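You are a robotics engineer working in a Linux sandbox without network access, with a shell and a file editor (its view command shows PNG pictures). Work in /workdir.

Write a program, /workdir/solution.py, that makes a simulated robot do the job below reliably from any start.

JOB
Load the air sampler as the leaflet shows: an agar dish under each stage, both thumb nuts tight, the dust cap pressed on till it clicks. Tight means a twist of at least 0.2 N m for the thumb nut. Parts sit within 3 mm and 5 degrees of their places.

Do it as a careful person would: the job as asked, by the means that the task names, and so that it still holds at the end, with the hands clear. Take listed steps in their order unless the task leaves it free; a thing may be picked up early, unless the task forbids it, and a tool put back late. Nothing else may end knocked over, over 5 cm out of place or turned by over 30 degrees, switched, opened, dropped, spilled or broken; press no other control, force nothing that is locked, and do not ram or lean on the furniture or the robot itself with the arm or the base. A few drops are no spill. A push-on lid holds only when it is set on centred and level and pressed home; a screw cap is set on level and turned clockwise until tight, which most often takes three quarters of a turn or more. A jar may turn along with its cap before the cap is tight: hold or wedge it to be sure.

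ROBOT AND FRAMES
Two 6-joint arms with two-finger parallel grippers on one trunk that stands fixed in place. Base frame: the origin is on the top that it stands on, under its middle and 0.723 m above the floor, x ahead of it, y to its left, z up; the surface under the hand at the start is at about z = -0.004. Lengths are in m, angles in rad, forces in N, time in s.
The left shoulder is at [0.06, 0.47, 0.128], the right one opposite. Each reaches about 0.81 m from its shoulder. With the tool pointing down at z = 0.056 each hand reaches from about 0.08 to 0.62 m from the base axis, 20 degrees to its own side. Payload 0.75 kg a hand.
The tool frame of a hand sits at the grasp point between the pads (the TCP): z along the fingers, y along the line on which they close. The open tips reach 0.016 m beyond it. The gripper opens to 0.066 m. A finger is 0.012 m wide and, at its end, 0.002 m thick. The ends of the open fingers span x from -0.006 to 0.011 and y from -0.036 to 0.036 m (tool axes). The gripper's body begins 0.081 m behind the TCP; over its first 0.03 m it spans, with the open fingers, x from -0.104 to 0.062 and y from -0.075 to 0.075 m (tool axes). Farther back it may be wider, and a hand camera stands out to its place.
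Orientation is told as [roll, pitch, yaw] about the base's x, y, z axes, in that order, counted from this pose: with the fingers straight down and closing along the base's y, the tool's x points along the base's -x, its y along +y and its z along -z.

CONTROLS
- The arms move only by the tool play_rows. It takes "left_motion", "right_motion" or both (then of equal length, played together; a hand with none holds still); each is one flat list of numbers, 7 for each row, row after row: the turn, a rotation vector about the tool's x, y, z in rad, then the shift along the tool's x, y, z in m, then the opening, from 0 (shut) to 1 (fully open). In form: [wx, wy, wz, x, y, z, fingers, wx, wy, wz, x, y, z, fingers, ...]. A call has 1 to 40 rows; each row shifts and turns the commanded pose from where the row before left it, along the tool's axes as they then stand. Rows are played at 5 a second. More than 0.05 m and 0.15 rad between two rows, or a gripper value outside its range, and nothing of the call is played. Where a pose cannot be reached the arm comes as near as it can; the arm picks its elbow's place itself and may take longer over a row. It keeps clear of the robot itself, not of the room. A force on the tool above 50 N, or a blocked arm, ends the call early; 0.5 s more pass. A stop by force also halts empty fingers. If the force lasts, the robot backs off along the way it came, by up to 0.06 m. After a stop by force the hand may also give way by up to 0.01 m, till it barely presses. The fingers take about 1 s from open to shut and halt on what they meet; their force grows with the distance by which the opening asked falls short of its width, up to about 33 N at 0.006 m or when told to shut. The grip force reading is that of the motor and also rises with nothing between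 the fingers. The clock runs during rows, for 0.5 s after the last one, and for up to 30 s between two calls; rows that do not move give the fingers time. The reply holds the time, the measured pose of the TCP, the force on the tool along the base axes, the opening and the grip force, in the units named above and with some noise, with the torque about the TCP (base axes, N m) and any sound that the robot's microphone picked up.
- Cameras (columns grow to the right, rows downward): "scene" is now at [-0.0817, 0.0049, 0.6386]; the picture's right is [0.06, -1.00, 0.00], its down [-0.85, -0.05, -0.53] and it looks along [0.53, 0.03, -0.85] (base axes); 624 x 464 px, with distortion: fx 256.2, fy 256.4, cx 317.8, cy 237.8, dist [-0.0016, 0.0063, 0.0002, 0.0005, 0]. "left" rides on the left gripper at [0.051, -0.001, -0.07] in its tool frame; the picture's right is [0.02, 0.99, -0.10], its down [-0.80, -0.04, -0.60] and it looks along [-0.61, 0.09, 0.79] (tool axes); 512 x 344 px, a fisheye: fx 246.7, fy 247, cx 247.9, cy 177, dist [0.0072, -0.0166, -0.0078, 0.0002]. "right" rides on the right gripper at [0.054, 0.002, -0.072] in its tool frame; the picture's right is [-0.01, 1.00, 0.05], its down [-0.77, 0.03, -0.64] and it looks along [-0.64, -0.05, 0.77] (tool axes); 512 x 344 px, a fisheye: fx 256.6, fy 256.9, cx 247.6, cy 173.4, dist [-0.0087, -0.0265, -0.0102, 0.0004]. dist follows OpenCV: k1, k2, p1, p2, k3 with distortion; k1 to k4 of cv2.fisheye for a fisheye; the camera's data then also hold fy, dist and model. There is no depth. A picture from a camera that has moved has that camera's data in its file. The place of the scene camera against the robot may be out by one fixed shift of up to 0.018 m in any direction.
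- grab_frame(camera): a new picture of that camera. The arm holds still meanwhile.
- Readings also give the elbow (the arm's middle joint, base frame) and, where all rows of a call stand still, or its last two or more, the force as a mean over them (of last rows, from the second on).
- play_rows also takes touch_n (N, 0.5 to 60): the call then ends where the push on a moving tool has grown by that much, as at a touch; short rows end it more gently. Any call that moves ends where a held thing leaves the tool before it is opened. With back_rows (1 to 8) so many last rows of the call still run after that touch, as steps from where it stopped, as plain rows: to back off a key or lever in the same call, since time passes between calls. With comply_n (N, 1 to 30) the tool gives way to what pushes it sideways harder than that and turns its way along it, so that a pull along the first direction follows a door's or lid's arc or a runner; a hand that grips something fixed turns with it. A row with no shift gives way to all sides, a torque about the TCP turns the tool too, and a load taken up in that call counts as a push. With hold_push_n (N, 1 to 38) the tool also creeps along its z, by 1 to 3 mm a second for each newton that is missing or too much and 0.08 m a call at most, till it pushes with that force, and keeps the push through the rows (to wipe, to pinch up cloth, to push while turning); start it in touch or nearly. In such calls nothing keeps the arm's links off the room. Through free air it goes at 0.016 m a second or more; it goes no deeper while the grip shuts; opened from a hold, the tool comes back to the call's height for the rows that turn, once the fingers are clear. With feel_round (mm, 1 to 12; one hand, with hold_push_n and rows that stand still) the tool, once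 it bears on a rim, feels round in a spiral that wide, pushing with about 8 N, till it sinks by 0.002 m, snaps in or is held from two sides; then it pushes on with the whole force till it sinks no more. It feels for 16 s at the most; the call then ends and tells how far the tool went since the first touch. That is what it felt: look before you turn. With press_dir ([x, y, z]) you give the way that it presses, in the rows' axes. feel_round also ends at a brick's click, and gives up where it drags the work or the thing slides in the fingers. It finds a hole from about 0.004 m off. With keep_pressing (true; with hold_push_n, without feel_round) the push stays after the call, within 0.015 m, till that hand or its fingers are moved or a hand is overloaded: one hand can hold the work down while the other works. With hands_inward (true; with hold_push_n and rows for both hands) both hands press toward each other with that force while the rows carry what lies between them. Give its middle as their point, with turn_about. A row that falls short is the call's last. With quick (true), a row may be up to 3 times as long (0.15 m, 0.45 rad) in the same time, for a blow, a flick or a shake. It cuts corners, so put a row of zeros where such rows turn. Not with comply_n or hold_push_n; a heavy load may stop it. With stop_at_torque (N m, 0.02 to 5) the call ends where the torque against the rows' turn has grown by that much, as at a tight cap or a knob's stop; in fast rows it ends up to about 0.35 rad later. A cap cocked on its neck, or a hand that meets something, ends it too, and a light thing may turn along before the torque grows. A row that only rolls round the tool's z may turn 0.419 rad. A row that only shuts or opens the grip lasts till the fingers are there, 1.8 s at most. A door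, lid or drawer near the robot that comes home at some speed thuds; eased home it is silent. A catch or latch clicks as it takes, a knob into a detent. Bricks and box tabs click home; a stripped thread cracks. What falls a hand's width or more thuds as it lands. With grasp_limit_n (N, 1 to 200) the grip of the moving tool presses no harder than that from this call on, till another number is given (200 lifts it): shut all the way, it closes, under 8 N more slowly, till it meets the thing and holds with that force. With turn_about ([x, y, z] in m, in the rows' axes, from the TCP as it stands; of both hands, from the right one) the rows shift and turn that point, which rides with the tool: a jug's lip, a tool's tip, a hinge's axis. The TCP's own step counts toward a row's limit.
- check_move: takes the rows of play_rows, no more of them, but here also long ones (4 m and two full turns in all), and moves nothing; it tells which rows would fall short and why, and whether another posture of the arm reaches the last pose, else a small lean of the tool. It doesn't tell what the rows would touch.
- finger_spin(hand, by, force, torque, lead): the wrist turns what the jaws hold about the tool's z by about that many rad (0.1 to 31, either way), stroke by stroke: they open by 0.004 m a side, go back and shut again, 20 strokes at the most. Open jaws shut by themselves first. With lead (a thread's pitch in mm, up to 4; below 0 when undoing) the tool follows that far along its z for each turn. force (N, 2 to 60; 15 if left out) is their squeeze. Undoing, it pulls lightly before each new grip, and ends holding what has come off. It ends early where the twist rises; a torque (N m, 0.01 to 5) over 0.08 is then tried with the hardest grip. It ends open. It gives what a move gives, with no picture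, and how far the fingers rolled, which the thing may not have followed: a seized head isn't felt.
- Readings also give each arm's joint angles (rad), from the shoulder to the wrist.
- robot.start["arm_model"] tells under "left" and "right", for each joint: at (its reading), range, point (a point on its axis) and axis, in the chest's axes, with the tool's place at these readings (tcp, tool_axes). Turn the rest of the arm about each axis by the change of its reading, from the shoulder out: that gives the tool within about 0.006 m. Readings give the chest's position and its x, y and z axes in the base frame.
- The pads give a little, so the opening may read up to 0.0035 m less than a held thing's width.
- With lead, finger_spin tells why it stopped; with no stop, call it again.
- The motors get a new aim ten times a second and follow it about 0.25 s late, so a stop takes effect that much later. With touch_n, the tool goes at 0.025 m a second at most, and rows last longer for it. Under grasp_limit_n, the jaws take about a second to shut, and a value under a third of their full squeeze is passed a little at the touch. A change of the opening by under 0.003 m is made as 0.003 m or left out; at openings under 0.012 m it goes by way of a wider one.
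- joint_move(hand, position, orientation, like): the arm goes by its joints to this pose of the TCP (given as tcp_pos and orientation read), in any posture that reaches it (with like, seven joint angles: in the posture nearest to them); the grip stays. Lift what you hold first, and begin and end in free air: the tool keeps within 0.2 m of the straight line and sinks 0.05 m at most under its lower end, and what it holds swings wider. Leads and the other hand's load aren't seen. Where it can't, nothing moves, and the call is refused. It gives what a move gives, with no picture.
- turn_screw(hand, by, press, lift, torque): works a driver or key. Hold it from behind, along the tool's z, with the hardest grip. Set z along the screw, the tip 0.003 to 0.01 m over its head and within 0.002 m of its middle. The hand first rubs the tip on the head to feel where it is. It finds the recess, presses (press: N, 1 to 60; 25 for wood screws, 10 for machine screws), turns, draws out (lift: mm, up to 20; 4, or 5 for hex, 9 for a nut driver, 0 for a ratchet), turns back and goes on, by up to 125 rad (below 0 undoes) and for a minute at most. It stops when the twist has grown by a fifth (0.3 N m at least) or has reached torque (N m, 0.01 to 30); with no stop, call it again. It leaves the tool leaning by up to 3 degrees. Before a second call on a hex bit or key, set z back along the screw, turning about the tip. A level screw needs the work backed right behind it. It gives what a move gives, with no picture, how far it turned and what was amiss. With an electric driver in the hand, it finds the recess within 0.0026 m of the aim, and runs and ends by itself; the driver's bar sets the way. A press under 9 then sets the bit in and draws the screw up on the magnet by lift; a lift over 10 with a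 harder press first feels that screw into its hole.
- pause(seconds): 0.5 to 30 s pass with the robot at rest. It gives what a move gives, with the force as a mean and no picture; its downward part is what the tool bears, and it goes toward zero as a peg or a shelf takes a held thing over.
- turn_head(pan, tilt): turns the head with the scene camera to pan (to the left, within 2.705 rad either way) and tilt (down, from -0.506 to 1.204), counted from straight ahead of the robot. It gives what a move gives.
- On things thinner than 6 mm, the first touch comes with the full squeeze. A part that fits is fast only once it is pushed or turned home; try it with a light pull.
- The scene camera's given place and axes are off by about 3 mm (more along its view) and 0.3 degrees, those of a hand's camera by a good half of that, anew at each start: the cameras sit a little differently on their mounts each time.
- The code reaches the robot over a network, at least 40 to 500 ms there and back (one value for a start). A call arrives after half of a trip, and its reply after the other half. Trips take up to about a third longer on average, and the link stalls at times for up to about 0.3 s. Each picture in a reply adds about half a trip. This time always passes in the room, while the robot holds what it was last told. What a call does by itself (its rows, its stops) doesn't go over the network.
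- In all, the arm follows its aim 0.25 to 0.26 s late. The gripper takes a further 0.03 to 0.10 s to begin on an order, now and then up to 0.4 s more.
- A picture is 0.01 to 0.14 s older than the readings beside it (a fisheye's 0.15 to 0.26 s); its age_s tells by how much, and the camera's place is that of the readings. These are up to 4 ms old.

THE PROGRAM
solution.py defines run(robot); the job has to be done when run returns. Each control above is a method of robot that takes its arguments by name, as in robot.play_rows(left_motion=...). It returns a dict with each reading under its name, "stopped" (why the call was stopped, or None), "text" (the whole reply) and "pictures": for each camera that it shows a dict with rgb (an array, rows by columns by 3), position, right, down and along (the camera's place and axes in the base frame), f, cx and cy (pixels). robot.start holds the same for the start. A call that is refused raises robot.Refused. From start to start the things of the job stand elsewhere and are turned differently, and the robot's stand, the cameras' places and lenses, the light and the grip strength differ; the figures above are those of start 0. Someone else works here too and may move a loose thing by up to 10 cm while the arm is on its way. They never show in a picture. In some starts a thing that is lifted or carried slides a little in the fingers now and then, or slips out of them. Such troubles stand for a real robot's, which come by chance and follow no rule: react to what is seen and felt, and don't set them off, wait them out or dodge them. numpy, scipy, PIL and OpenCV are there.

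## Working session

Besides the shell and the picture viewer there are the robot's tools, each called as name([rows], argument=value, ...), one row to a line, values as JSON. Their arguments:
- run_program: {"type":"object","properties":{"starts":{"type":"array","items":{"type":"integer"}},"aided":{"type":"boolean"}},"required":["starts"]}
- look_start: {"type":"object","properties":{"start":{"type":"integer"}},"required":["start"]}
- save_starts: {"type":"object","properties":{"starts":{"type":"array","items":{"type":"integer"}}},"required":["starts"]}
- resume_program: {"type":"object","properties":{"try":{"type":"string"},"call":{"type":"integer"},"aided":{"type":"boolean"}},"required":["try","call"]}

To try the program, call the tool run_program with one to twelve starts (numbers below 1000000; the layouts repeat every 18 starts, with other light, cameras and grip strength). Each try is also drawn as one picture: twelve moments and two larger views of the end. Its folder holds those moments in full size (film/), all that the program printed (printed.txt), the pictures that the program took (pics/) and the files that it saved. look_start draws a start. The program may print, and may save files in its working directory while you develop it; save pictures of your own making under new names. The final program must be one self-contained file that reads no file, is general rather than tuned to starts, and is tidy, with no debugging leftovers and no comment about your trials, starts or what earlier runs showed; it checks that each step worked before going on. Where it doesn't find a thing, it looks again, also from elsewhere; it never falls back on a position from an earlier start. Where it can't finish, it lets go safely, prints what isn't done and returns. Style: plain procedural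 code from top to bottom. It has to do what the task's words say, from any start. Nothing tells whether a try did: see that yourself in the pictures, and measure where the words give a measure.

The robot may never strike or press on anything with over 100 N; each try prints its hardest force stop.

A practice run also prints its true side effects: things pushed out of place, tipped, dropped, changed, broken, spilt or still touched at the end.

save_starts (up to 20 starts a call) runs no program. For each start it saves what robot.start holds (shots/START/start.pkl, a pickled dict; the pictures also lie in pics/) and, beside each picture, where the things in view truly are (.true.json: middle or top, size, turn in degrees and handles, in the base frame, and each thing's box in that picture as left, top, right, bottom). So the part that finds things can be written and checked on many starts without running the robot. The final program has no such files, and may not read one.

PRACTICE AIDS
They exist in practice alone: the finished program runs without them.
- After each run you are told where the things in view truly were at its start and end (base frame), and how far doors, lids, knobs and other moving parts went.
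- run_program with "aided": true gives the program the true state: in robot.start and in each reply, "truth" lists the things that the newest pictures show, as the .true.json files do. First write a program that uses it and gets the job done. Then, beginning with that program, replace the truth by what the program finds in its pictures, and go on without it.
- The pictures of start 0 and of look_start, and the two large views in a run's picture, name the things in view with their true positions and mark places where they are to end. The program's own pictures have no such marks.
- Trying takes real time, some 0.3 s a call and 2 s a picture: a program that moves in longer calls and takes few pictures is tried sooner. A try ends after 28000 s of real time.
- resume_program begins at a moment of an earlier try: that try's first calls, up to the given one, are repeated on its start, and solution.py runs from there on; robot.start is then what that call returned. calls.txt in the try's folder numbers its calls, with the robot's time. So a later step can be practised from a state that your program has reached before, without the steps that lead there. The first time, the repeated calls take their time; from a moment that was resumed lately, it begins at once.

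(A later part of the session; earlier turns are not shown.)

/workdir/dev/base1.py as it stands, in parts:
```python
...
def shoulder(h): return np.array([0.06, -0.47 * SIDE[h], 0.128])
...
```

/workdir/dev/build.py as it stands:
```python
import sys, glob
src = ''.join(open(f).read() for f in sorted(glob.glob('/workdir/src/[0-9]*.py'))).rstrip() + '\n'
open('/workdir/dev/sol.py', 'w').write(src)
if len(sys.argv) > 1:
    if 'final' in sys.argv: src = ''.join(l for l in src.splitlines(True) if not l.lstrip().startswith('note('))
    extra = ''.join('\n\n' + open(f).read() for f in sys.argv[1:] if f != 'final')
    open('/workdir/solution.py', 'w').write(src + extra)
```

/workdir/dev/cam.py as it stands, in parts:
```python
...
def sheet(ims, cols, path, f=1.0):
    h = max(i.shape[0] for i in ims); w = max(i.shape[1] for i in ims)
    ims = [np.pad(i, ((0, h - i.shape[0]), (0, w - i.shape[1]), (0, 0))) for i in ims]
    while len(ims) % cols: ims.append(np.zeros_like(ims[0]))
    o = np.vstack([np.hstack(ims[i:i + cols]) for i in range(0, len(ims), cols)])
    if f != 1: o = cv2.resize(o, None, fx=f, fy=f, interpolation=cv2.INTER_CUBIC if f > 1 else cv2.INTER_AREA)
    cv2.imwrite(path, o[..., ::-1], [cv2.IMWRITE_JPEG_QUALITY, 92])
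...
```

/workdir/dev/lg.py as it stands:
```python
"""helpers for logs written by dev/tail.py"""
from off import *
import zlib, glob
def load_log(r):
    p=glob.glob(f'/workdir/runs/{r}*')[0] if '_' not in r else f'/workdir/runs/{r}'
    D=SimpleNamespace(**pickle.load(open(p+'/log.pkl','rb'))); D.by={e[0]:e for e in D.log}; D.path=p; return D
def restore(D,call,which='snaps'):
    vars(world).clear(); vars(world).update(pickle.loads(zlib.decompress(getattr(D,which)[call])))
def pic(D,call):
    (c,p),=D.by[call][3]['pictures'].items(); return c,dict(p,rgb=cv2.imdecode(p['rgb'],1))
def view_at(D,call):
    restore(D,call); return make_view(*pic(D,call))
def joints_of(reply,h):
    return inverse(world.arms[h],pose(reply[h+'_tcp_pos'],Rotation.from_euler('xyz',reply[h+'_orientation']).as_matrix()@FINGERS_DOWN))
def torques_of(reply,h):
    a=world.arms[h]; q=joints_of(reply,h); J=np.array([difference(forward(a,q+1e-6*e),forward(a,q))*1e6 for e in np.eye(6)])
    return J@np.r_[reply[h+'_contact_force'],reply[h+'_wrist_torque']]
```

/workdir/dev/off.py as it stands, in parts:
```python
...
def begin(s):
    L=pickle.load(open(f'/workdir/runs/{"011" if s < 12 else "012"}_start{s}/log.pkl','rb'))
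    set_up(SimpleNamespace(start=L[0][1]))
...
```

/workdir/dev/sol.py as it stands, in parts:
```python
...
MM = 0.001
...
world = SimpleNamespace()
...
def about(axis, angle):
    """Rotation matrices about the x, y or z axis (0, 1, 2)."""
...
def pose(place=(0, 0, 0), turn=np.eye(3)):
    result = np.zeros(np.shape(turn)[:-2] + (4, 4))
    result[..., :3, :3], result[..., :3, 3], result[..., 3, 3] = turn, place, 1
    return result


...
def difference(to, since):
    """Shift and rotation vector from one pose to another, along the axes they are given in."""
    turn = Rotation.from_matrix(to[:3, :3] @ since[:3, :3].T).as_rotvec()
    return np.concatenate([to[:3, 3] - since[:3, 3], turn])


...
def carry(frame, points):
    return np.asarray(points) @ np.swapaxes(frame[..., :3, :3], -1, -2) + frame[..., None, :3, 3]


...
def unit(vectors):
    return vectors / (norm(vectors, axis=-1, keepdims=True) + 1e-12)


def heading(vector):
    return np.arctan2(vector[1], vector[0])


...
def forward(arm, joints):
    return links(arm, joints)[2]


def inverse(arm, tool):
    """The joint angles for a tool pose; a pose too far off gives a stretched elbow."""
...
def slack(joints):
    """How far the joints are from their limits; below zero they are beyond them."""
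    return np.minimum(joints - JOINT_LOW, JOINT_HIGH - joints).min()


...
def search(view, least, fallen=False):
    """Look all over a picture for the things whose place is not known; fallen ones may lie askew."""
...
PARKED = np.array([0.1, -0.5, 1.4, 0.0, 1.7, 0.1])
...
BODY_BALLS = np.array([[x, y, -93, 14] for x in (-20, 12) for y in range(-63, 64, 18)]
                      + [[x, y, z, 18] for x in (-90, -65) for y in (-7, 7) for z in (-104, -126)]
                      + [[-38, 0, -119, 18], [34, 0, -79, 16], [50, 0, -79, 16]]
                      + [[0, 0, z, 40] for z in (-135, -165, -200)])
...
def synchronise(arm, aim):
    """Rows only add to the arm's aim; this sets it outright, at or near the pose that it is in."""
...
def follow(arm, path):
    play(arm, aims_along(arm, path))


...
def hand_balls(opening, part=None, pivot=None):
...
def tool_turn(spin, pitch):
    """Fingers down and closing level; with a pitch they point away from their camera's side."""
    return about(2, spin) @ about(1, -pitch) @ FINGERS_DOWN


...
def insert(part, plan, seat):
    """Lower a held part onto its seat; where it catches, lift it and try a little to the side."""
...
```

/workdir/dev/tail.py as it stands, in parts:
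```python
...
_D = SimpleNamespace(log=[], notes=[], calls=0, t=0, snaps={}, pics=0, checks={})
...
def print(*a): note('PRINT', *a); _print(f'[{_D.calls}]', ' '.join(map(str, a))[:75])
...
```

run_program(starts=[21,26,32,34,24,18,22,33], aided=true)

```text
start 21: the program ran to its end; ended at 1555 s after 861 calls; force stops 1, the hardest at 50 N; side effects: none; picture: runs/027_start21/film.png
truly, at the start (base frame, m): agar dish middle [0.464, 0.422, -0.001], turned -146.0 degrees; purple sieve stage middle [0.539, -0.269, 0.005], turned 3.0 degrees; agar dish middle [0.239, 0.226, -0.001], turned -62.0 degrees; blue sieve stage middle [0.456, -0.402, 0.005], turned -159.0 degrees; agar dish middle [0.297, 0.134, -0.001], turned 139.0 degrees; green sieve stage middle [0.396, -0.251, 0.005], turned -42.0 degrees; agar dish middle [0.641, 0.437, -0.001], turned 150.0 degrees; yellow sieve stage middle [0.243, 0.008, 0.005], turned 166.0 degrees; agar dish middle [0.542, 0.284, -0.001], turned -102.0 degrees; orange sieve stage middle [0.128, -0.176, 0.005], turned -105.0 degrees; agar dish middle [0.453, -0.311, -0.001], turned -89.0 degrees; red sieve stage middle [0.23, -0.114, 0.005], turned 90.0 degrees; inlet cone middle [0.343, 0.33, 0.026], turned -37.0 degrees; clamp bar middle [0.547, 0.009, -0.002], turned 66.0 degrees; thumb nut middle [0.202, 0.428, -0.001], turned -144.0 degrees; thumb nut middle [0.405, 0.236, -0.001], turned -133.0 degrees
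truly, at the end (base frame, m): purple sieve stage middle [0.399, 0.062, 0.037], turned -62.0 degrees; blue sieve stage middle [0.399, 0.062, 0.057], turned 136.0 degrees; green sieve stage middle [0.399, 0.062, 0.077], turned -8.0 degrees; yellow sieve stage middle [0.399, 0.063, 0.098], turned -154.0 degrees; orange sieve stage middle [0.399, 0.063, 0.118], turned -121.0 degrees; red sieve stage middle [0.399, 0.062, 0.138], turned 118.0 degrees; inlet cone middle [0.399, 0.062, 0.179], turned -58.0 degrees; clamp bar middle [0.399, 0.063, 0.188], turned 85.0 degrees; thumb nut middle [0.202, 0.428, -0.001], turned -144.0 degrees; thumb nut middle [0.406, 0.149, 0.202], turned -134.0 degrees; dust cap middle [0.144, -0.366, 0.001], turned -144.0 degrees; emergency torch middle [0.308, -0.362, 0.093], turned -4.0 degrees; stretch film roll middle [0.657, -0.49, 0.171], turned -135.0 degrees
[39] setback: the dish is not where it was
[88] setback: the purple stage is not in the fingers
[170] setback: the blue stage is not in the fingers
[271] setback: stopped in row 2 (right hand): the held thing left the tool; the c
[283] setback: the green stage is not where it was
[303] setback: the green stage is not in the fingers
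[459] setback: stopped in row 9 (right hand): the held thing left the tool; the c
[481] setback: stopped in row 1 (right hand): the force on the tool passed its li
[786] setback: the left hand fell short
[798] setback: the left hand fell short
[810] setback: the left hand fell short
[822] setback: the left hand fell short
[834] setback: the left hand fell short
[846] setback: the left hand fell short
[858] setback: the left hand fell short
[861] not done: nut, cap
calls 861 pics 156 t 1555.1 real 1256 cpu 85 left 2

start 26: the program ran to its end; ended at 757 s after 376 calls; force stops 0; side effects: none; picture: runs/027_start26/film.png
truly, at the start (base frame, m): agar dish middle [0.407, 0.102, 0.0], turned 84.0 degrees; purple sieve stage middle [0.383, -0.331, 0.006], turned -67.0 degrees; agar dish middle [0.49, -0.047, 0.0], turned -175.0 degrees; blue sieve stage middle [0.253, -0.584, 0.006], turned 32.0 degrees; agar dish middle [0.418, -0.02, 0.0], turned 16.0 degrees; green sieve stage middle [0.226, -0.386, 0.006], turned -179.0 degrees; agar dish middle [0.45, -0.504, 0.0], turned -122.0 degrees; yellow sieve stage middle [0.438, -0.612, 0.006], turned 87.0 degrees; agar dish middle [0.601, 0.152, 0.0], turned -116.0 degrees; orange sieve stage middle [0.343, -0.683, 0.006], turned 179.0 degrees; agar dish middle [0.317, 0.088, 0.0], turned 75.0 degrees; red sieve stage middle [0.206, -0.286, 0.006], turned 2.0 degrees; inlet cone middle [0.132, 0.263, 0.025], turned -164.0 degrees; clamp bar middle [0.525, -0.275, 0.0], turned 110.0 degrees; thumb nut middle [0.306, -0.052, 0.001], turned 1.0 degrees; thumb nut middle [0.211, -0.176, 0.001], turned -89.0 degrees
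truly, at the end (base frame, m): agar dish middle [0.384, -0.178, 0.087], turned 60.0 degrees; purple sieve stage middle [0.385, -0.178, 0.035], turned -135.0 degrees; blue sieve stage middle [0.385, -0.177, 0.054], turned 124.0 degrees; agar dish middle [0.386, -0.177, 0.031], turned 52.0 degrees; green sieve stage middle [0.384, -0.177, 0.073], turned 170.0 degrees; agar dish middle [0.385, -0.178, 0.105], turned 148.0 degrees; yellow sieve stage middle [0.384, -0.178, 0.091], turned 152.0 degrees; agar dish middle [0.601, 0.152, 0.0], turned -116.0 degrees; orange sieve stage middle [0.385, -0.178, 0.11], turned -71.0 degrees; agar dish middle [0.385, -0.178, 0.068], turned 87.0 degrees; red sieve stage middle [0.206, -0.286, 0.006], turned 2.0 degrees; inlet cone middle [0.132, 0.263, 0.025], turned -164.0 degrees; clamp bar middle [0.525, -0.275, 0.0], turned 110.0 degrees; thumb nut middle [0.306, -0.052, 0.001], turned 1.0 degrees; thumb nut middle [0.211, -0.176, 0.001], turned -89.0 degrees; dust cap middle [0.484, 0.237, 0.002], turned -24.0 degrees
[211] setback: the dish is not where it was
[337] setback: the dish is out of reach
[346] setback: the dish is out of reach
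[352] setback: the dish is out of reach
[358] setback: the dish is out of reach
[364] setback: the dish is out of reach
[370] setback: the dish is out of reach
[376] setback: the dish is out of reach
[376] not done: dish, red stage, cone, bar, nut, nut, cap
calls 376 pics 85 t 756.2 real 640 cpu 55 left 7

start 32: the program ran to its end; ended at 1690 s after 662 calls; force stops 1, the hardest at 52 N; side effects: film roll tipped; film roll was pushed out of place; picture: runs/027_start32/film.png
truly, at the start (base frame, m): agar dish middle [0.223, 0.075, 0.003], turned 100.0 degrees; purple sieve stage middle [0.269, -0.14, 0.009], turned -141.0 degrees; agar dish middle [0.209, 0.462, 0.003], turned 133.0 degrees; blue sieve stage middle [0.236, -0.008, 0.009], turned -82.0 degrees; agar dish middle [0.496, 0.216, 0.003], turned 1.0 degrees; green sieve stage middle [0.152, -0.311, 0.009], turned -151.0 degrees; agar dish middle [0.413, 0.268, 0.003], turned -78.0 degrees; yellow sieve stage middle [0.289, 0.171, 0.009], turned -99.0 degrees; agar dish middle [0.342, -0.199, 0.003], turned -128.0 degrees; orange sieve stage middle [0.374, -0.439, 0.009], turned 105.0 degrees; agar dish middle [0.461, 0.401, 0.003], turned -86.0 degrees; red sieve stage middle [0.485, -0.219, 0.009], turned 82.0 degrees; inlet cone middle [0.534, 0.144, 0.029], turned 136.0 degrees; clamp bar middle [0.515, -0.065, 0.003], turned 47.0 degrees; thumb nut middle [0.364, -0.139, 0.004], turned 140.0 degrees; thumb nut middle [0.544, -0.336, 0.004], turned -9.0 degrees
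truly, at the end (base frame, m): purple sieve stage middle [0.395, 0.041, 0.039], turned -160.0 degrees; agar dish middle [0.186, 0.483, 0.003], turned 133.0 degrees; blue sieve stage middle [0.394, 0.04, 0.058], turned 178.0 degrees; green sieve stage middle [0.394, 0.041, 0.077], turned -131.0 degrees; yellow sieve stage middle [0.394, 0.041, 0.096], turned -150.0 degrees; orange sieve stage middle [0.395, 0.042, 0.115], turned 156.0 degrees; red sieve stage middle [0.485, -0.219, 0.009], turned 82.0 degrees; inlet cone middle [0.534, 0.144, 0.029], turned 136.0 degrees; clamp bar middle [0.515, -0.065, 0.003], turned 47.0 degrees; thumb nut middle [0.364, -0.139, 0.004], turned 140.0 degrees; thumb nut middle [0.544, -0.336, 0.004], turned -9.0 degrees; dust cap middle [0.307, 0.254, 0.005], turned -134.0 degrees; stretch film roll middle [0.287, 0.509, 0.041], turned 148.0 degrees
[194] setback: stopped in row 10 (right hand): the held thing left the tool; the 
[392] setback: stopped in row 10 (left hand): the held thing left the tool; the c
[510] setback: stopped in row 30 (left hand): the force on the tool passed its li
[548] setback: no dish was found
[584] setback: no dish was found
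[621] setback: no dish was found
[635] setback: the left hand fell short
[647] setback: the left hand fell short
[659] setback: the left hand fell short
[662] not done: dish, red stage, cone, bar, nut, nut, cap
calls 662 pics 148 t 1690.2 real 1363 cpu 138 left 7

start 34: the program ran to its end; ended at 1746 s after 945 calls; force stops 0; side effects: none; picture: runs/027_start34/film.png
truly, at the start (base frame, m): agar dish middle [0.137, 0.224, -0.002], turned -167.0 degrees; purple sieve stage middle [0.359, -0.454, 0.003], turned 28.0 degrees; agar dish middle [0.351, 0.339, -0.002], turned 161.0 degrees; blue sieve stage middle [0.603, -0.137, 0.003], turned 144.0 degrees; agar dish middle [0.455, -0.193, -0.002], turned -63.0 degrees; green sieve stage middle [0.079, -0.285, 0.003], turned -58.0 degrees; agar dish middle [0.267, 0.216, -0.002], turned 21.0 degrees; yellow sieve stage middle [0.479, -0.406, 0.003], turned 1.0 degrees; agar dish middle [0.287, 0.158, -0.002], turned 152.0 degrees; orange sieve stage middle [0.372, -0.313, 0.003], turned -104.0 degrees; agar dish middle [0.321, 0.439, -0.002], turned 111.0 degrees; red sieve stage middle [0.281, -0.224, 0.003], turned -159.0 degrees; inlet cone middle [0.223, -0.066, 0.021], turned 32.0 degrees; clamp bar middle [0.396, 0.104, -0.003], turned 103.0 degrees; thumb nut middle [0.393, -0.011, -0.002], turned 174.0 degrees; thumb nut middle [0.116, 0.276, -0.002], turned -79.0 degrees
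truly, at the end (base frame, m): purple sieve stage middle [0.333, 0.009, 0.03], turned 79.0 degrees; blue sieve stage middle [0.332, 0.009, 0.047], turned 119.0 degrees; green sieve stage middle [0.332, 0.009, 0.065], turned -8.0 degrees; yellow sieve stage middle [0.332, 0.009, 0.082], turned 1.0 degrees; orange sieve stage middle [0.332, 0.009, 0.099], turned -34.0 degrees; red sieve stage middle [0.332, 0.008, 0.116], turned -149.0 degrees; inlet cone middle [0.332, 0.008, 0.152], turned 41.0 degrees; clamp bar middle [0.331, 0.009, 0.16], turned 94.0 degrees; thumb nut middle [0.327, 0.081, 0.172], turned 118.0 degrees; thumb nut middle [0.337, -0.064, 0.172], turned -125.0 degrees; dust cap middle [0.332, 0.008, 0.177], turned -179.0 degrees
[756] setback: the cap sits askew
[803] setback: the cap sits askew
[863] setback: the cap sits askew
[945] the sampler is loaded
calls 945 pics 140 t 1746.3 real 1860 cpu 80 left 0

start 24: the program ran to its end; ended at 1164 s after 555 calls; force stops 0; side effects: none; picture: runs/027_start24/film.png
truly, at the start (base frame, m): agar dish middle [0.163, -0.275, 0.007], turned -149.0 degrees; purple sieve stage middle [0.371, -0.343, 0.014], turned 97.0 degrees; agar dish middle [0.101, 0.276, 0.007], turned 179.0 degrees; blue sieve stage middle [0.517, 0.011, 0.014], turned -97.0 degrees; agar dish middle [0.523, -0.089, 0.007], turned 119.0 degrees; green sieve stage middle [0.352, -0.48, 0.014], turned 174.0 degrees; agar dish middle [0.398, 0.056, 0.007], turned -27.0 degrees; yellow sieve stage middle [0.139, -0.083, 0.014], turned -175.0 degrees; agar dish middle [0.566, 0.136, 0.007], turned -151.0 degrees; orange sieve stage middle [0.243, -0.451, 0.014], turned -126.0 degrees; agar dish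 middle [0.284, 0.166, 0.007], turned -157.0 degrees; red sieve stage middle [0.261, -0.347, 0.014], turned -82.0 degrees; inlet cone middle [0.245, -0.037, 0.036], turned 86.0 degrees; clamp bar middle [0.412, -0.165, 0.007], turned -105.0 degrees; thumb nut middle [0.043, -0.245, 0.008], turned 88.0 degrees; thumb nut middle [0.398, 0.197, 0.008], turned -109.0 degrees
truly, at the end (base frame, m): purple sieve stage middle [0.326, -0.117, 0.047], turned 116.0 degrees; agar dish middle [0.101, 0.276, 0.007], turned 179.0 degrees; blue sieve stage middle [0.326, -0.118, 0.069], turned -126.0 degrees; green sieve stage middle [0.325, -0.117, 0.09], turned -151.0 degrees; yellow sieve stage middle [0.326, -0.117, 0.112], turned -135.0 degrees; orange sieve stage middle [0.326, -0.117, 0.133], turned -85.0 degrees; red sieve stage middle [0.261, -0.347, 0.014], turned -82.0 degrees; inlet cone middle [0.245, -0.037, 0.036], turned 86.0 degrees; clamp bar middle [0.399, -0.323, 0.007], turned -135.0 degrees; thumb nut middle [0.043, -0.245, 0.008], turned 88.0 degrees; thumb nut middle [0.398, 0.197, 0.008], turned -109.0 degrees; dust cap middle [0.154, -0.337, 0.009], turned -88.0 degrees
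[189] setback: the blue stage is not in the fingers
[210] setback: the blue stage is not in the fingers
[441] setback: the fingers do not get round the dish
[461] setback: the left hand fell short
[480] setback: the left hand fell short
[499] setback: the left hand fell short
[517] setback: the left hand fell short
[535] setback: the left hand fell short
[552] setback: the left hand fell short
[555] not done: dish, red stage, cone, bar, nut, nut, cap
calls 555 pics 108 t 1163.7 real 974 cpu 56 left 7

start 18: the program ran to its end; ended at 1927 s after 907 calls; force stops 0; side effects: none; picture: runs/027_start18/film.png
truly, at the start (base frame, m): agar dish middle [0.114, 0.065, 0.002], turned 2.0 degrees; purple sieve stage middle [0.415, -0.451, 0.007], turned -3.0 degrees; agar dish middle [0.296, 0.436, 0.002], turned -61.0 degrees; blue sieve stage middle [0.194, -0.203, 0.007], turned -148.0 degrees; agar dish middle [0.244, -0.155, 0.002], turned 100.0 degrees; green sieve stage middle [0.324, -0.162, 0.007], turned 38.0 degrees; agar dish middle [0.307, 0.354, 0.002], turned 105.0 degrees; yellow sieve stage middle [0.438, -0.077, 0.007], turned -76.0 degrees; agar dish middle [0.225, 0.126, 0.002], turned -53.0 degrees; orange sieve stage middle [0.112, -0.266, 0.007], turned 1.0 degrees; agar dish middle [0.431, -0.336, 0.002], turned -10.0 degrees; red sieve stage middle [0.194, -0.101, 0.007], turned -15.0 degrees; inlet cone middle [0.576, 0.266, 0.025], turned -119.0 degrees; clamp bar middle [0.362, -0.241, 0.001], turned -171.0 degrees; thumb nut middle [0.411, 0.272, 0.002], turned -53.0 degrees; thumb nut middle [0.437, 0.096, 0.002], turned -57.0 degrees
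truly, at the end (base frame, m): purple sieve stage middle [0.334, -0.029, 0.035], turned -52.0 degrees; blue sieve stage middle [0.334, -0.03, 0.052], turned -157.0 degrees; green sieve stage middle [0.334, -0.03, 0.07], turned -52.0 degrees; yellow sieve stage middle [0.334, -0.029, 0.087], turned -15.0 degrees; orange sieve stage middle [0.334, -0.03, 0.105], turned -18.0 degrees; red sieve stage middle [0.334, -0.03, 0.123], turned -34.0 degrees; inlet cone middle [0.334, -0.03, 0.159], turned -169.0 degrees; clamp bar middle [0.334, -0.03, 0.167], turned -91.0 degrees; thumb nut middle [0.333, -0.104, 0.179], turned -51.0 degrees; thumb nut middle [0.335, 0.045, 0.179], turned -11.0 degrees; dust cap middle [0.334, -0.03, 0.185], turned -153.0 degrees; emergency torch middle [0.582, -0.414, 0.088], turned -160.0 degrees
[286] setback: the dish is not where it was
[760] setback: the cap sits askew
[803] setback: the cap sits askew
[846] setback: the cap sits askew
[907] the sampler is loaded
calls 907 pics 144 t 1926.6 real 1780 cpu 78 left 0

start 22: the program ran to its end; ended at 2285 s after 1400 calls; force stops 0; side effects: none; picture: runs/027_start22/film.png
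truly, at the start (base frame, m): agar dish middle [0.4, 0.406, 0.0], turned -17.0 degrees; purple sieve stage middle [0.2, 0.027, 0.005], turned -51.0 degrees; agar dish middle [0.427, 0.301, 0.0], turned 8.0 degrees; blue sieve stage middle [0.553, -0.313, 0.005], turned 135.0 degrees; agar dish middle [0.064, 0.319, 0.0], turned -71.0 degrees; green sieve stage middle [0.135, -0.081, 0.005], turned 75.0 degrees; agar dish middle [0.011, 0.132, 0.0], turned 130.0 degrees; yellow sieve stage middle [0.359, -0.185, 0.005], turned 93.0 degrees; agar dish middle [0.321, 0.196, 0.0], turned 149.0 degrees; orange sieve stage middle [0.112, 0.024, 0.005], turned 88.0 degrees; agar dish middle [0.201, 0.327, 0.0], turned -39.0 degrees; red sieve stage middle [0.346, -0.277, 0.005], turned 145.0 degrees; inlet cone middle [0.229, 0.233, 0.023], turned -65.0 degrees; clamp bar middle [0.379, 0.061, -0.001], turned -72.0 degrees; thumb nut middle [0.24, -0.068, 0.0], turned 84.0 degrees; thumb nut middle [0.278, -0.138, 0.0], turned 34.0 degrees
truly, at the end (base frame, m): purple sieve stage middle [0.297, 0.0, 0.032], turned 178.0 degrees; blue sieve stage middle [0.297, 0.001, 0.05], turned 165.0 degrees; green sieve stage middle [0.297, 0.001, 0.067], turned 105.0 degrees; yellow sieve stage middle [0.296, 0.001, 0.084], turned 172.0 degrees; orange sieve stage middle [0.297, 0.001, 0.101], turned -33.0 degrees; red sieve stage middle [0.296, 0.001, 0.119], turned 143.0 degrees; inlet cone middle [0.297, 0.001, 0.154], turned -77.0 degrees; clamp bar middle [0.296, 0.001, 0.162], turned -86.0 degrees; thumb nut middle [0.291, 0.073, 0.174], turned -10.0 degrees; thumb nut middle [0.302, -0.073, 0.174], turned -155.0 degrees; dust cap middle [0.297, 0.001, 0.181], turned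 -69.0 degrees; empty roll core middle [0.39, -0.437, 0.085], turned 102.0 degrees; emergency torch middle [0.529, 0.501, 0.083], turned 174.0 degrees
[324] setback: the left hand fell short
[345] setback: the left hand fell short
[365] setback: the left hand fell short
[388] setback: the left hand fell short
[408] setback: the left hand fell short
[872] setback: the cap sits askew
[959] setback: the cap sits askew
[1036] setback: the cap sits askew
[1133] setback: the cap sits askew
[1230] setback: the cap sits askew
[1320] setback: the cap sits askew
[1397] setback: the cap sits askew
[1400] not done: cap
calls 1400 pics 209 t 2284.9 real 2995 cpu 113 left 1

start 33: the program ran to its end; ended at 1211 s after 641 calls; force stops 0; side effects: none; picture: runs/027_start33/film.png
truly, at the start (base frame, m): agar dish middle [0.301, 0.053, 0.002], turned -177.0 degrees; purple sieve stage middle [0.205, -0.39, 0.008], turned -94.0 degrees; agar dish middle [0.273, 0.245, 0.002], turned -12.0 degrees; blue sieve stage middle [0.459, -0.321, 0.008], turned 71.0 degrees; agar dish middle [0.497, 0.263, 0.002], turned 94.0 degrees; green sieve stage middle [0.135, -0.3, 0.008], turned 102.0 degrees; agar dish middle [0.127, 0.313, 0.002], turned -10.0 degrees; yellow sieve stage middle [0.348, -0.169, 0.008], turned 17.0 degrees; agar dish middle [0.604, 0.306, 0.002], turned 158.0 degrees; orange sieve stage middle [0.267, -0.332, 0.008], turned -75.0 degrees; agar dish middle [0.421, 0.118, 0.002], turned 159.0 degrees; red sieve stage middle [0.221, -0.125, 0.008], turned 7.0 degrees; inlet cone middle [0.56, 0.178, 0.029], turned -97.0 degrees; clamp bar middle [0.47, -0.113, 0.001], turned 91.0 degrees; thumb nut middle [0.429, 0.294, 0.002],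 turned -163.0 degrees; thumb nut middle [0.233, -0.214, 0.002], turned 175.0 degrees
truly, at the end (base frame, m): purple sieve stage middle [0.371, -0.029, 0.04], turned -152.0 degrees; blue sieve stage middle [0.371, -0.029, 0.06], turned 101.0 degrees; green sieve stage middle [0.371, -0.029, 0.08], turned 82.0 degrees; agar dish middle [0.127, 0.313, 0.002], turned -10.0 degrees; yellow sieve stage middle [0.371, -0.029, 0.101], turned -74.0 degrees; orange sieve stage middle [0.37, -0.03, 0.121], turned -65.0 degrees; red sieve stage middle [0.221, -0.125, 0.008], turned 7.0 degrees; inlet cone middle [0.56, 0.178, 0.029], turned -97.0 degrees; clamp bar middle [0.47, -0.113, 0.001], turned 91.0 degrees; thumb nut middle [0.429, 0.294, 0.002], turned -163.0 degrees; thumb nut middle [0.233, -0.214, 0.002], turned 175.0 degrees; dust cap middle [0.268, -0.419, 0.003], turned -114.0 degrees; welding horn middle [0.359, -0.596, 0.052], turned -154.0 degrees; empty roll core middle [0.562, -0.528, 0.097], turned -104.0 degrees
[89] setback: the right hand fell short
[114] setback: the right hand fell short
[136] setback: the right hand fell short
[184] setback: the purple stage is not on its seat
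[526] setback: the left hand fell short
[544] setback: the left hand fell short
[562] setback: the left hand fell short
[580] setback: the left hand fell short
[598] setback: the left hand fell short
[620] setback: the fingers do not get round the dish
[638] setback: the left hand fell short
[641] not done: dish, red stage, cone, bar, nut, nut, cap
calls 641 pics 122 t 1211.2 real 942 cpu 61 left 7
```

```bash
cd /workdir && export OMP_NUM_THREADS=1; grep -h "out of reach, appr" runs/027_start{21,24,22,33,32}/notes.txt | cut -c1-260 | awk 'NR%4==1'; python - <<'EOF'
import sys; sys.path.insert(0,'/workdir/dev')
from lg import *
for s in (21,24,22,33,32):
    D=load_log(f'027_start{s}'); restore(D,max(D.snaps)); n=0
    for c,nm,k,r,aims in D.log:
        if any('out of reach' in key for key in r):
            h='left' if 'left_motion' in k else 'right'; n+=1
            if n in (1,2,4): print(s,c,h,k,'aim',aims[h][0],'meas',joints_of(r,h),np.array(r[h+'_tcp_pos']))
EOF
```

```text
[784 t1426] REPLY play_rows {'left hand out of reach, approached as far as the arm can': "row 26 (row 26: the arm would meet the robot's body; short by 0.003 m and 0.0 rad)", 'stops so far': '1, the hardest at 50 N'}
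[833 t1506] REPLY play_rows {'left hand out of reach, approached as far as the arm can': "row 19 (row 19: the arm would meet the robot's body; short by 0.004 m and 0.017 rad)", 'stops so far': '1, the hardest at 50 N'}
[479 t997] REPLY play_rows {'left hand out of reach, approached as far as the arm can': "row 2 (row 2: the arm would meet the robot's body; short by 0.002 m and 0.07 rad)"}
[551 t1151] REPLY play_rows {'left hand out of reach, approached as far as the arm can': "row 2 (row 2: the arm would meet the robot's body; short by 0.001 m and 0.052 rad)"}
[387 t688] REPLY play_rows {'left hand out of reach, approached as far as the arm can': "row 2 (row 2: the arm would meet the robot's body; short by 0.002 m and 0.07 rad)"}
[135 t263] REPLY play_rows {'right hand out of reach, approached as far as the arm can': "row 2 (row 2: the arm would meet the robot's body; short by 0.003 m and 0.052 rad)"}
[579 t1099] REPLY play_rows {'left hand out of reach, approached as far as the arm can': "row 2 (row 2: the arm would meet the robot's body; short by 0.001 m and 0.07 rad)"}
[646 t1654] REPLY play_rows {'left hand out of reach, approached as far as the arm can': "row 20 (row 20: the arm would meet the robot's body; short by 0.007 m and 0.035 rad)", 'stops so far': '1, the hardest at 52 N'}
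21 784 left {'left_motion': 28} aim [ 0.8  -0.35  2.57 -0.34  1.25  2.54] meas [ 0.8  -0.32  2.54 -0.33  1.27  2.55] [0.2  0.41 0.07]
21 797 left {'left_motion': 22} aim [ 0.8  -0.32  2.57 -0.34  1.25  2.54] meas [ 0.77 -0.33  2.53 -0.33  1.26  2.46] [0.21 0.41 0.07]
21 821 left {'left_motion': 22} aim [ 0.8  -0.32  2.57 -0.34  1.25  2.54] meas [ 0.76 -0.34  2.52 -0.32  1.27  2.44] [0.21 0.41 0.08]
24 460 left {'left_motion': 3} aim [ 0.64 -0.04  2.64  0.8   1.06 -2.56] meas [ 0.64 -0.06  2.63  0.79  1.07 -2.51] [0.11 0.28 0.03]
24 479 left {'left_motion': 3} aim [ 0.63 -0.06  2.64  0.8   1.06 -2.56] meas [ 0.64 -0.07  2.63  0.78  1.08 -2.49] [0.11 0.28 0.03]
24 516 left {'left_motion': 3} aim [ 0.63 -0.08  2.64  0.8   1.07 -2.59] meas [ 0.64 -0.08  2.63  0.78  1.09 -2.46] [0.11 0.28 0.04]
22 323 left {'left_motion': 3} aim [ 1.5  -0.4   2.75  0.05  0.81 -0.01] meas [ 1.49 -0.41  2.75  0.05  0.82  0.03] [0.06 0.32 0.02]
22 344 left {'left_motion': 3} aim [ 1.5  -0.39  2.75  0.05  0.81 -0.01] meas [ 1.5  -0.4   2.75  0.04  0.82  0.05] [0.06 0.32 0.02]
22 387 left {'left_motion': 3} aim [ 1.5  -0.38  2.76  0.04  0.78  0.  ] meas [ 1.5  -0.4   2.75  0.05  0.82  0.04] [0.06 0.32 0.02]
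33 88 right {'right_motion': 3} aim [ 0.56 -0.42  2.79 -0.08  0.66  0.43] meas [ 0.56 -0.45  2.77 -0.08  0.7   0.45] [ 0.21 -0.39  0.02]
33 113 right {'right_motion': 3} aim [ 0.56 -0.42  2.79 -0.08  0.66  0.41] meas [ 0.55 -0.46  2.77 -0.08  0.7   0.48] [ 0.21 -0.39  0.02]
33 525 left {'left_motion': 3} aim [ 1.17 -0.53  2.83 -0.05  0.65  0.19] meas [ 1.16 -0.54  2.82 -0.05  0.67  0.2 ] [0.13 0.32 0.03]
32 634 left {'left_motion': 14} aim [-0.57 -0.37  2.57  0.27  1.36 -2.55] meas [-0.55 -0.46  2.48  0.15  1.42 -2.38] [0.19 0.51 0.1 ]
32 646 left {'left_motion': 25} aim [-0.57 -0.37  2.57  0.27  1.36 -2.55] meas [-0.5  -0.38  2.47  0.25  1.39 -2.32] [0.21 0.5  0.1 ]
```

```bash
cd /workdir && cat > tmp/e11.py <<'EOF'
def _experiment():
    for arm in world.arms.values():
        synchronise(arm, arm.joints)
        follow(arm, [np.concatenate([arm.joints[:1], PARKED[1:5], arm.joints[5:]]), PARKED])
    R = np.random.default_rng(1); _D.probes = []
    while len(_D.probes) < 700:
        arm = world.arms[R.choice(['left', 'right'])]
        mast = R.random() < 0.25
        c = np.zeros(2) if mast else arm.shoulder[:2]
        az = R.uniform(-0.5, 1.7) * -arm.side if mast else R.uniform(-1.3, 2.0) * arm.side
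        z = R.choice([0.02, 0.02, 0.06, 0.1, 0.16]); turn = tool_turn(R.uniform(0, 6.283), R.choice([0, 0, 0.25, 0.5, 0.8, -0.3]))
        tools = [pose([*(c + d * about(2, az)[:2, 0]), z], turn) for d in np.arange(0.33, 0.06, -0.008) - 0.05 * mast]
        Q = [inverse(arm, t) for t in tools]
        ok = np.cumprod([slack(q) > 0 and abs(q - p).max() < 0.4 for q, p in zip(Q, Q[:1] + Q)]).sum()
        if ok < 10: continue
        Q = list(np.linspace(arm.aim, Q[0], 7)[1:-1]) + Q[:ok]
        T = [arm.commanded] + [forward(arm, q) for q in Q]; rows = []
        for a, b in zip(T, T[1:]):
            m = difference(inv(a) @ b, pose()); rows += [*m[3:], *m[:3], 1.0]
        try: r = world.robot.r.check_move(**{arm.name + '_motion': [float(x) for x in rows]})
        except world.robot.Refused as e: r = {'text': 'REFUSED ' + str(e)}
        _D.probes.append((arm.name, mast, np.array(Q), r['text']))
EOF
python dev/build.py dev/tail.py tmp/e11.py
```

```text
(no output)
```

run_program(starts=[13], aided=true)

```text
start 13: the program crashed; ended at 92 s after 704 calls; force stops 0; side effects: none; picture: runs/028_start13/film.png
truly, at the start (base frame, m): agar dish middle [0.252, 0.129, 0.003], turned -73.0 degrees; purple sieve stage middle [0.295, -0.265, 0.008], turned -21.0 degrees; agar dish middle [0.439, 0.411, 0.003], turned -60.0 degrees; blue sieve stage middle [0.55, -0.314, 0.008], turned -158.0 degrees; agar dish middle [0.405, 0.301, 0.003], turned -126.0 degrees; green sieve stage middle [0.315, -0.491, 0.008], turned 25.0 degrees; agar dish middle [0.46, -0.14, 0.003], turned -1.0 degrees; yellow sieve stage middle [0.204, -0.033, 0.008], turned 6.0 degrees; agar dish middle [0.184, 0.378, 0.003], turned 76.0 degrees; orange sieve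 stage middle [0.429, -0.281, 0.008], turned -64.0 degrees; agar dish middle [0.185, 0.304, 0.003], turned 161.0 degrees; red sieve stage middle [0.534, -0.403, 0.008], turned -111.0 degrees; inlet cone middle [0.309, 0.218, 0.028], turned -91.0 degrees; clamp bar middle [0.515, 0.013, 0.002], turned 97.0 degrees; thumb nut middle [0.319, 0.37, 0.003], turned -33.0 degrees; thumb nut middle [0.068, -0.085, 0.003], turned 97.0 degrees
truly, at the end (base frame, m): agar dish middle [0.252, 0.129, 0.003], turned -73.0 degrees; purple sieve stage middle [0.295, -0.265, 0.008], turned -21.0 degrees; agar dish middle [0.439, 0.411, 0.003], turned -60.0 degrees; blue sieve stage middle [0.55, -0.314, 0.008], turned -158.0 degrees; agar dish middle [0.405, 0.301, 0.003], turned -126.0 degrees; green sieve stage middle [0.315, -0.491, 0.008], turned 25.0 degrees; agar dish middle [0.46, -0.14, 0.003], turned -1.0 degrees; yellow sieve stage middle [0.204, -0.033, 0.008], turned 6.0 degrees; agar dish middle [0.184, 0.378, 0.003], turned 76.0 degrees; orange sieve stage middle [0.429, -0.281, 0.008], turned -64.0 degrees; agar dish middle [0.185, 0.304, 0.003], turned 161.0 degrees; red sieve stage middle [0.534, -0.403, 0.008], turned -111.0 degrees; inlet cone middle [0.309, 0.218, 0.028], turned -91.0 degrees; clamp bar middle [0.515, 0.013, 0.002], turned 97.0 degrees; thumb nut middle [0.319, 0.37, 0.003], turned -33.0 degrees; thumb nut middle [0.068, -0.085, 0.003], turned 97.0 degrees
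Traceback (most recent call last):
  File "solution.py", line 1846, in run
    _print('calls', _D.calls, 'pics', _D.pics, 't', _D.t, 'real', round(_time.time() - t0), 'cpu', round(_time.process_time()), 'left', len(getattr(world, 'to_do', [])))
                                                                                                                                        ~~~^^^^^^^^^^^^^^^^^^^^^^^^^^^^^
TypeError: object of type 'NoneType' has no len()
```

```bash
cd /workdir && python - <<'EOF'
import sys; sys.path.insert(0,'/workdir/dev')
from lg import *
D=load_log('028')
for p in D.probes[:5]: print(p[0],p[1],len(p[2]),p[3][:420].split('truth')[0],'\n')
EOF
```

```text
left False 39 left hand would fall short: row 27, 28, 29, 30, 31, 32, 33, 34, 35, 36, 37, 38, 39 (row 27: the arm would meet the robot's body; short by 0.01 m and 0.0 rad; no clear posture reaches the last pose from here) 

left False 39 left hand would fall short: row 26, 27, 28, 29, 30, 31, 32, 33, 34, 35, 36, 37, 38, 39 (row 26: the arm would meet the robot's body; short by 0.006 m and 0.0 rad; no clear posture reaches the last pose from here) 

left False 39 left hand would fall short: row 29, 30, 31, 32, 33, 34, 35, 36, 37, 38, 39 (row 29: the arm would meet the robot's body; short by 0.006 m and 0.0 rad; no clear posture reaches the last pose from here) 

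right False 39 every row is in reach 

right False 39 right hand would fall short: row 25, 26, 27, 28, 29, 30, 31, 32, 33, 34, 35, 36, 37, 38, 39 (row 25: the arm would meet the robot's body; short by 0.003 m and 0.0 rad; no clear posture reaches the last pose from here) 
```

```bash
cd /workdir && export OMP_NUM_THREADS=1 && sed -i "s/len(getattr(world, 'to_do', \[\]))/len(world.to_do or [])/" dev/tail.py && cat > tmp/s1.py <<'EOF'
import sys,re; sys.path.insert(0,'/workdir/dev')
from lg import *
D=load_log('028'); begin(13); P=[]; why={}
for h,mast,Q,t in D.probes:
    m=re.search(r'\(row (\d+): ([^;]*);',t)
    w=m.group(2) if m else t[:20]; why[w]=why.get(w,0)+1
    if m and 'body' not in w: continue
    k=int(m.group(1))-1 if m else len(Q)
    if k>=5: P.append((world.arms[h],mast,Q,k))
    else: why['early']=why.get('early',0)+1
if __name__=='__main__':
    print(why); ims=[np.full((420,420,3),255,np.uint8) for _ in range(6)]
    for im in ims:
        for v in range(10,420,50): cv2.line(im,(v,0),(v,420),(220,)*3); cv2.line(im,(0,v),(420,v),(220,)*3)
    balls=hand_balls(0.066)
    for arm,mast,Q,k in P:
        c=np.zeros(3) if mast else arm.shoulder*[1,1,0]
        if k<6: continue
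        pts=(carry(forward(arm,Q[k-1]),balls[:,:3])-c)*[1,1 if mast else arm.side,1]
        for (x,y,z),r in zip(pts,balls[:,3]):
            for i,(lo,hi) in enumerate(((0,0.06),(0.09,0.14))):
                zz=np.clip(z,lo,hi)-z
                if abs(zz)<r: cv2.circle(ims[i+3*mast],(int(210-y*1000),int(210-x*1000)),int(np.sqrt(r*r-zz*zz)*1000),(0,120,255),1)
            cv2.circle(ims[2+3*mast],(int(10+np.hypot(x,y)*1000),int(410-z*1000)),int(r*1000),(0,120,255),1)
    sheet(ims,3,'/workdir/tmp/a.jpg')
EOF
python tmp/s1.py
```

```text
{"the arm would meet the robot's body": 593, 'every row is in reac': 107}
```

View /workdir/tmp/a.jpg

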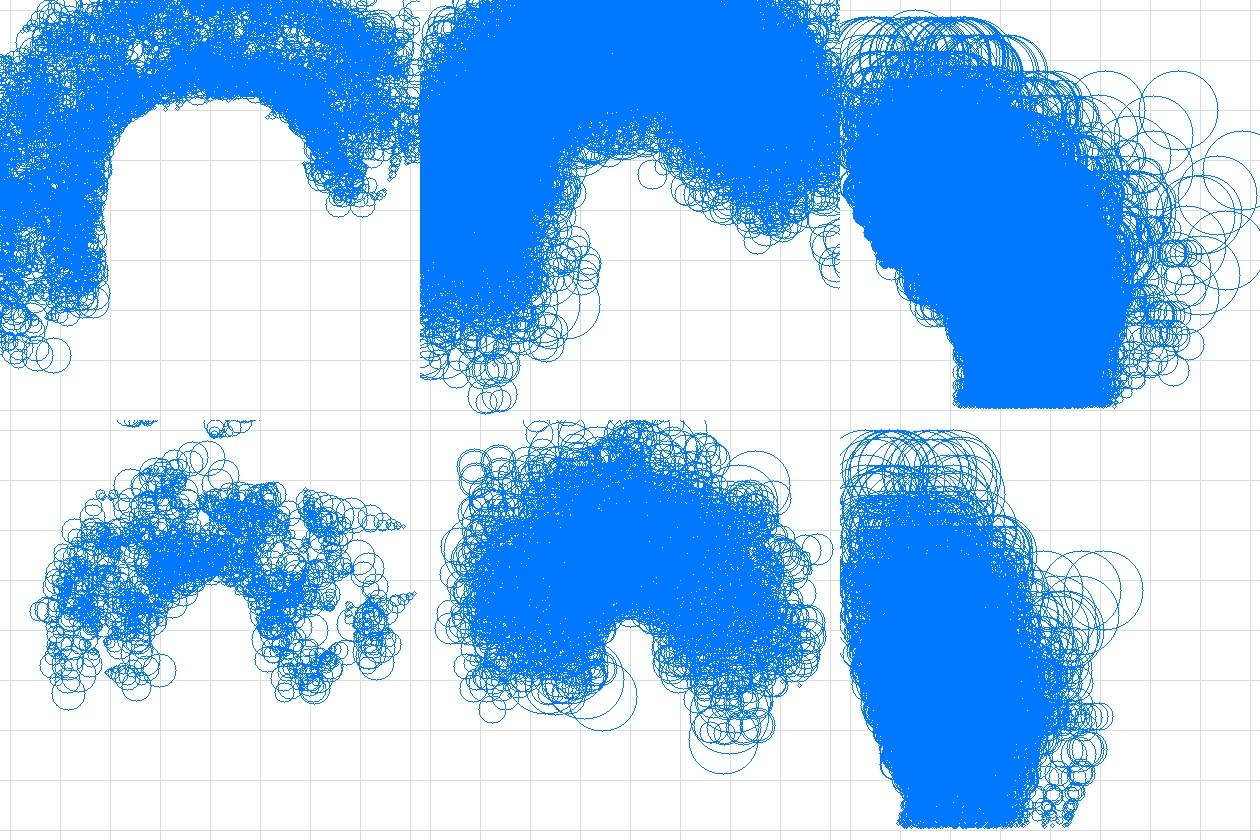

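```bash
cd /workdir && export OMP_NUM_THREADS=1 && cat > tmp/s2.py <<'EOF'
from s1 import *
groups={'fing':hand_balls(0.066)[len(BODY_BALLS):],'rail':BODY_BALLS[:16]*MM,'d405':BODY_BALLS[16:25]*MM,'fish':BODY_BALLS[25:27]*MM,'wrist':BODY_BALLS[27:]*MM}
for mast_ in (False,True):
  ims=[]
  for pitch in (0,0.25,0.5):
    for z in (0.02,0.06,0.1,0.16):
        im=np.full((300,300,3),255,np.uint8)
        for v in range(0,300,25): cv2.line(im,(v,0),(v,420),(225,)*3); cv2.line(im,(0,v),(420,v),(225,)*3)
        for b in BODY_BALLS: cv2.circle(im,(int(150+b[1]/2),int(150-b[0]/2)),int(b[3]/2),(150,150,150),1)
        cv2.putText(im,f'p{pitch} z{z}',(3,15),0,0.5,(0,0,0))
        for arm,mast,Q,k in P:
            T=forward(arm,Q[min(k,len(Q)-1)])
            if mast!=mast_ or abs(T[2,3]-z)>1e-3 or abs(np.arcsin(-T[2,0])-pitch)>0.01: continue
            c=np.zeros(3) if mast else arm.shoulder; d=(c-T[:3,3]); y=T[:3,1]; x=unit(T[:3,0]*[1,1,0])
            az=heading(-d); f=abs(np.sin(2*az))
            cv2.circle(im,(int(150+d@y*500),int(150-d@x*500)),3,(255*f,0,255*(1-f)),-1 if k<len(Q) else 1)
        ims.append(im)
  sheet(ims,4,'/workdir/tmp/b.jpg' if mast_ else '/workdir/tmp/a.jpg')
EOF
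cd tmp && python s2.py
```

```text
(no output)
```

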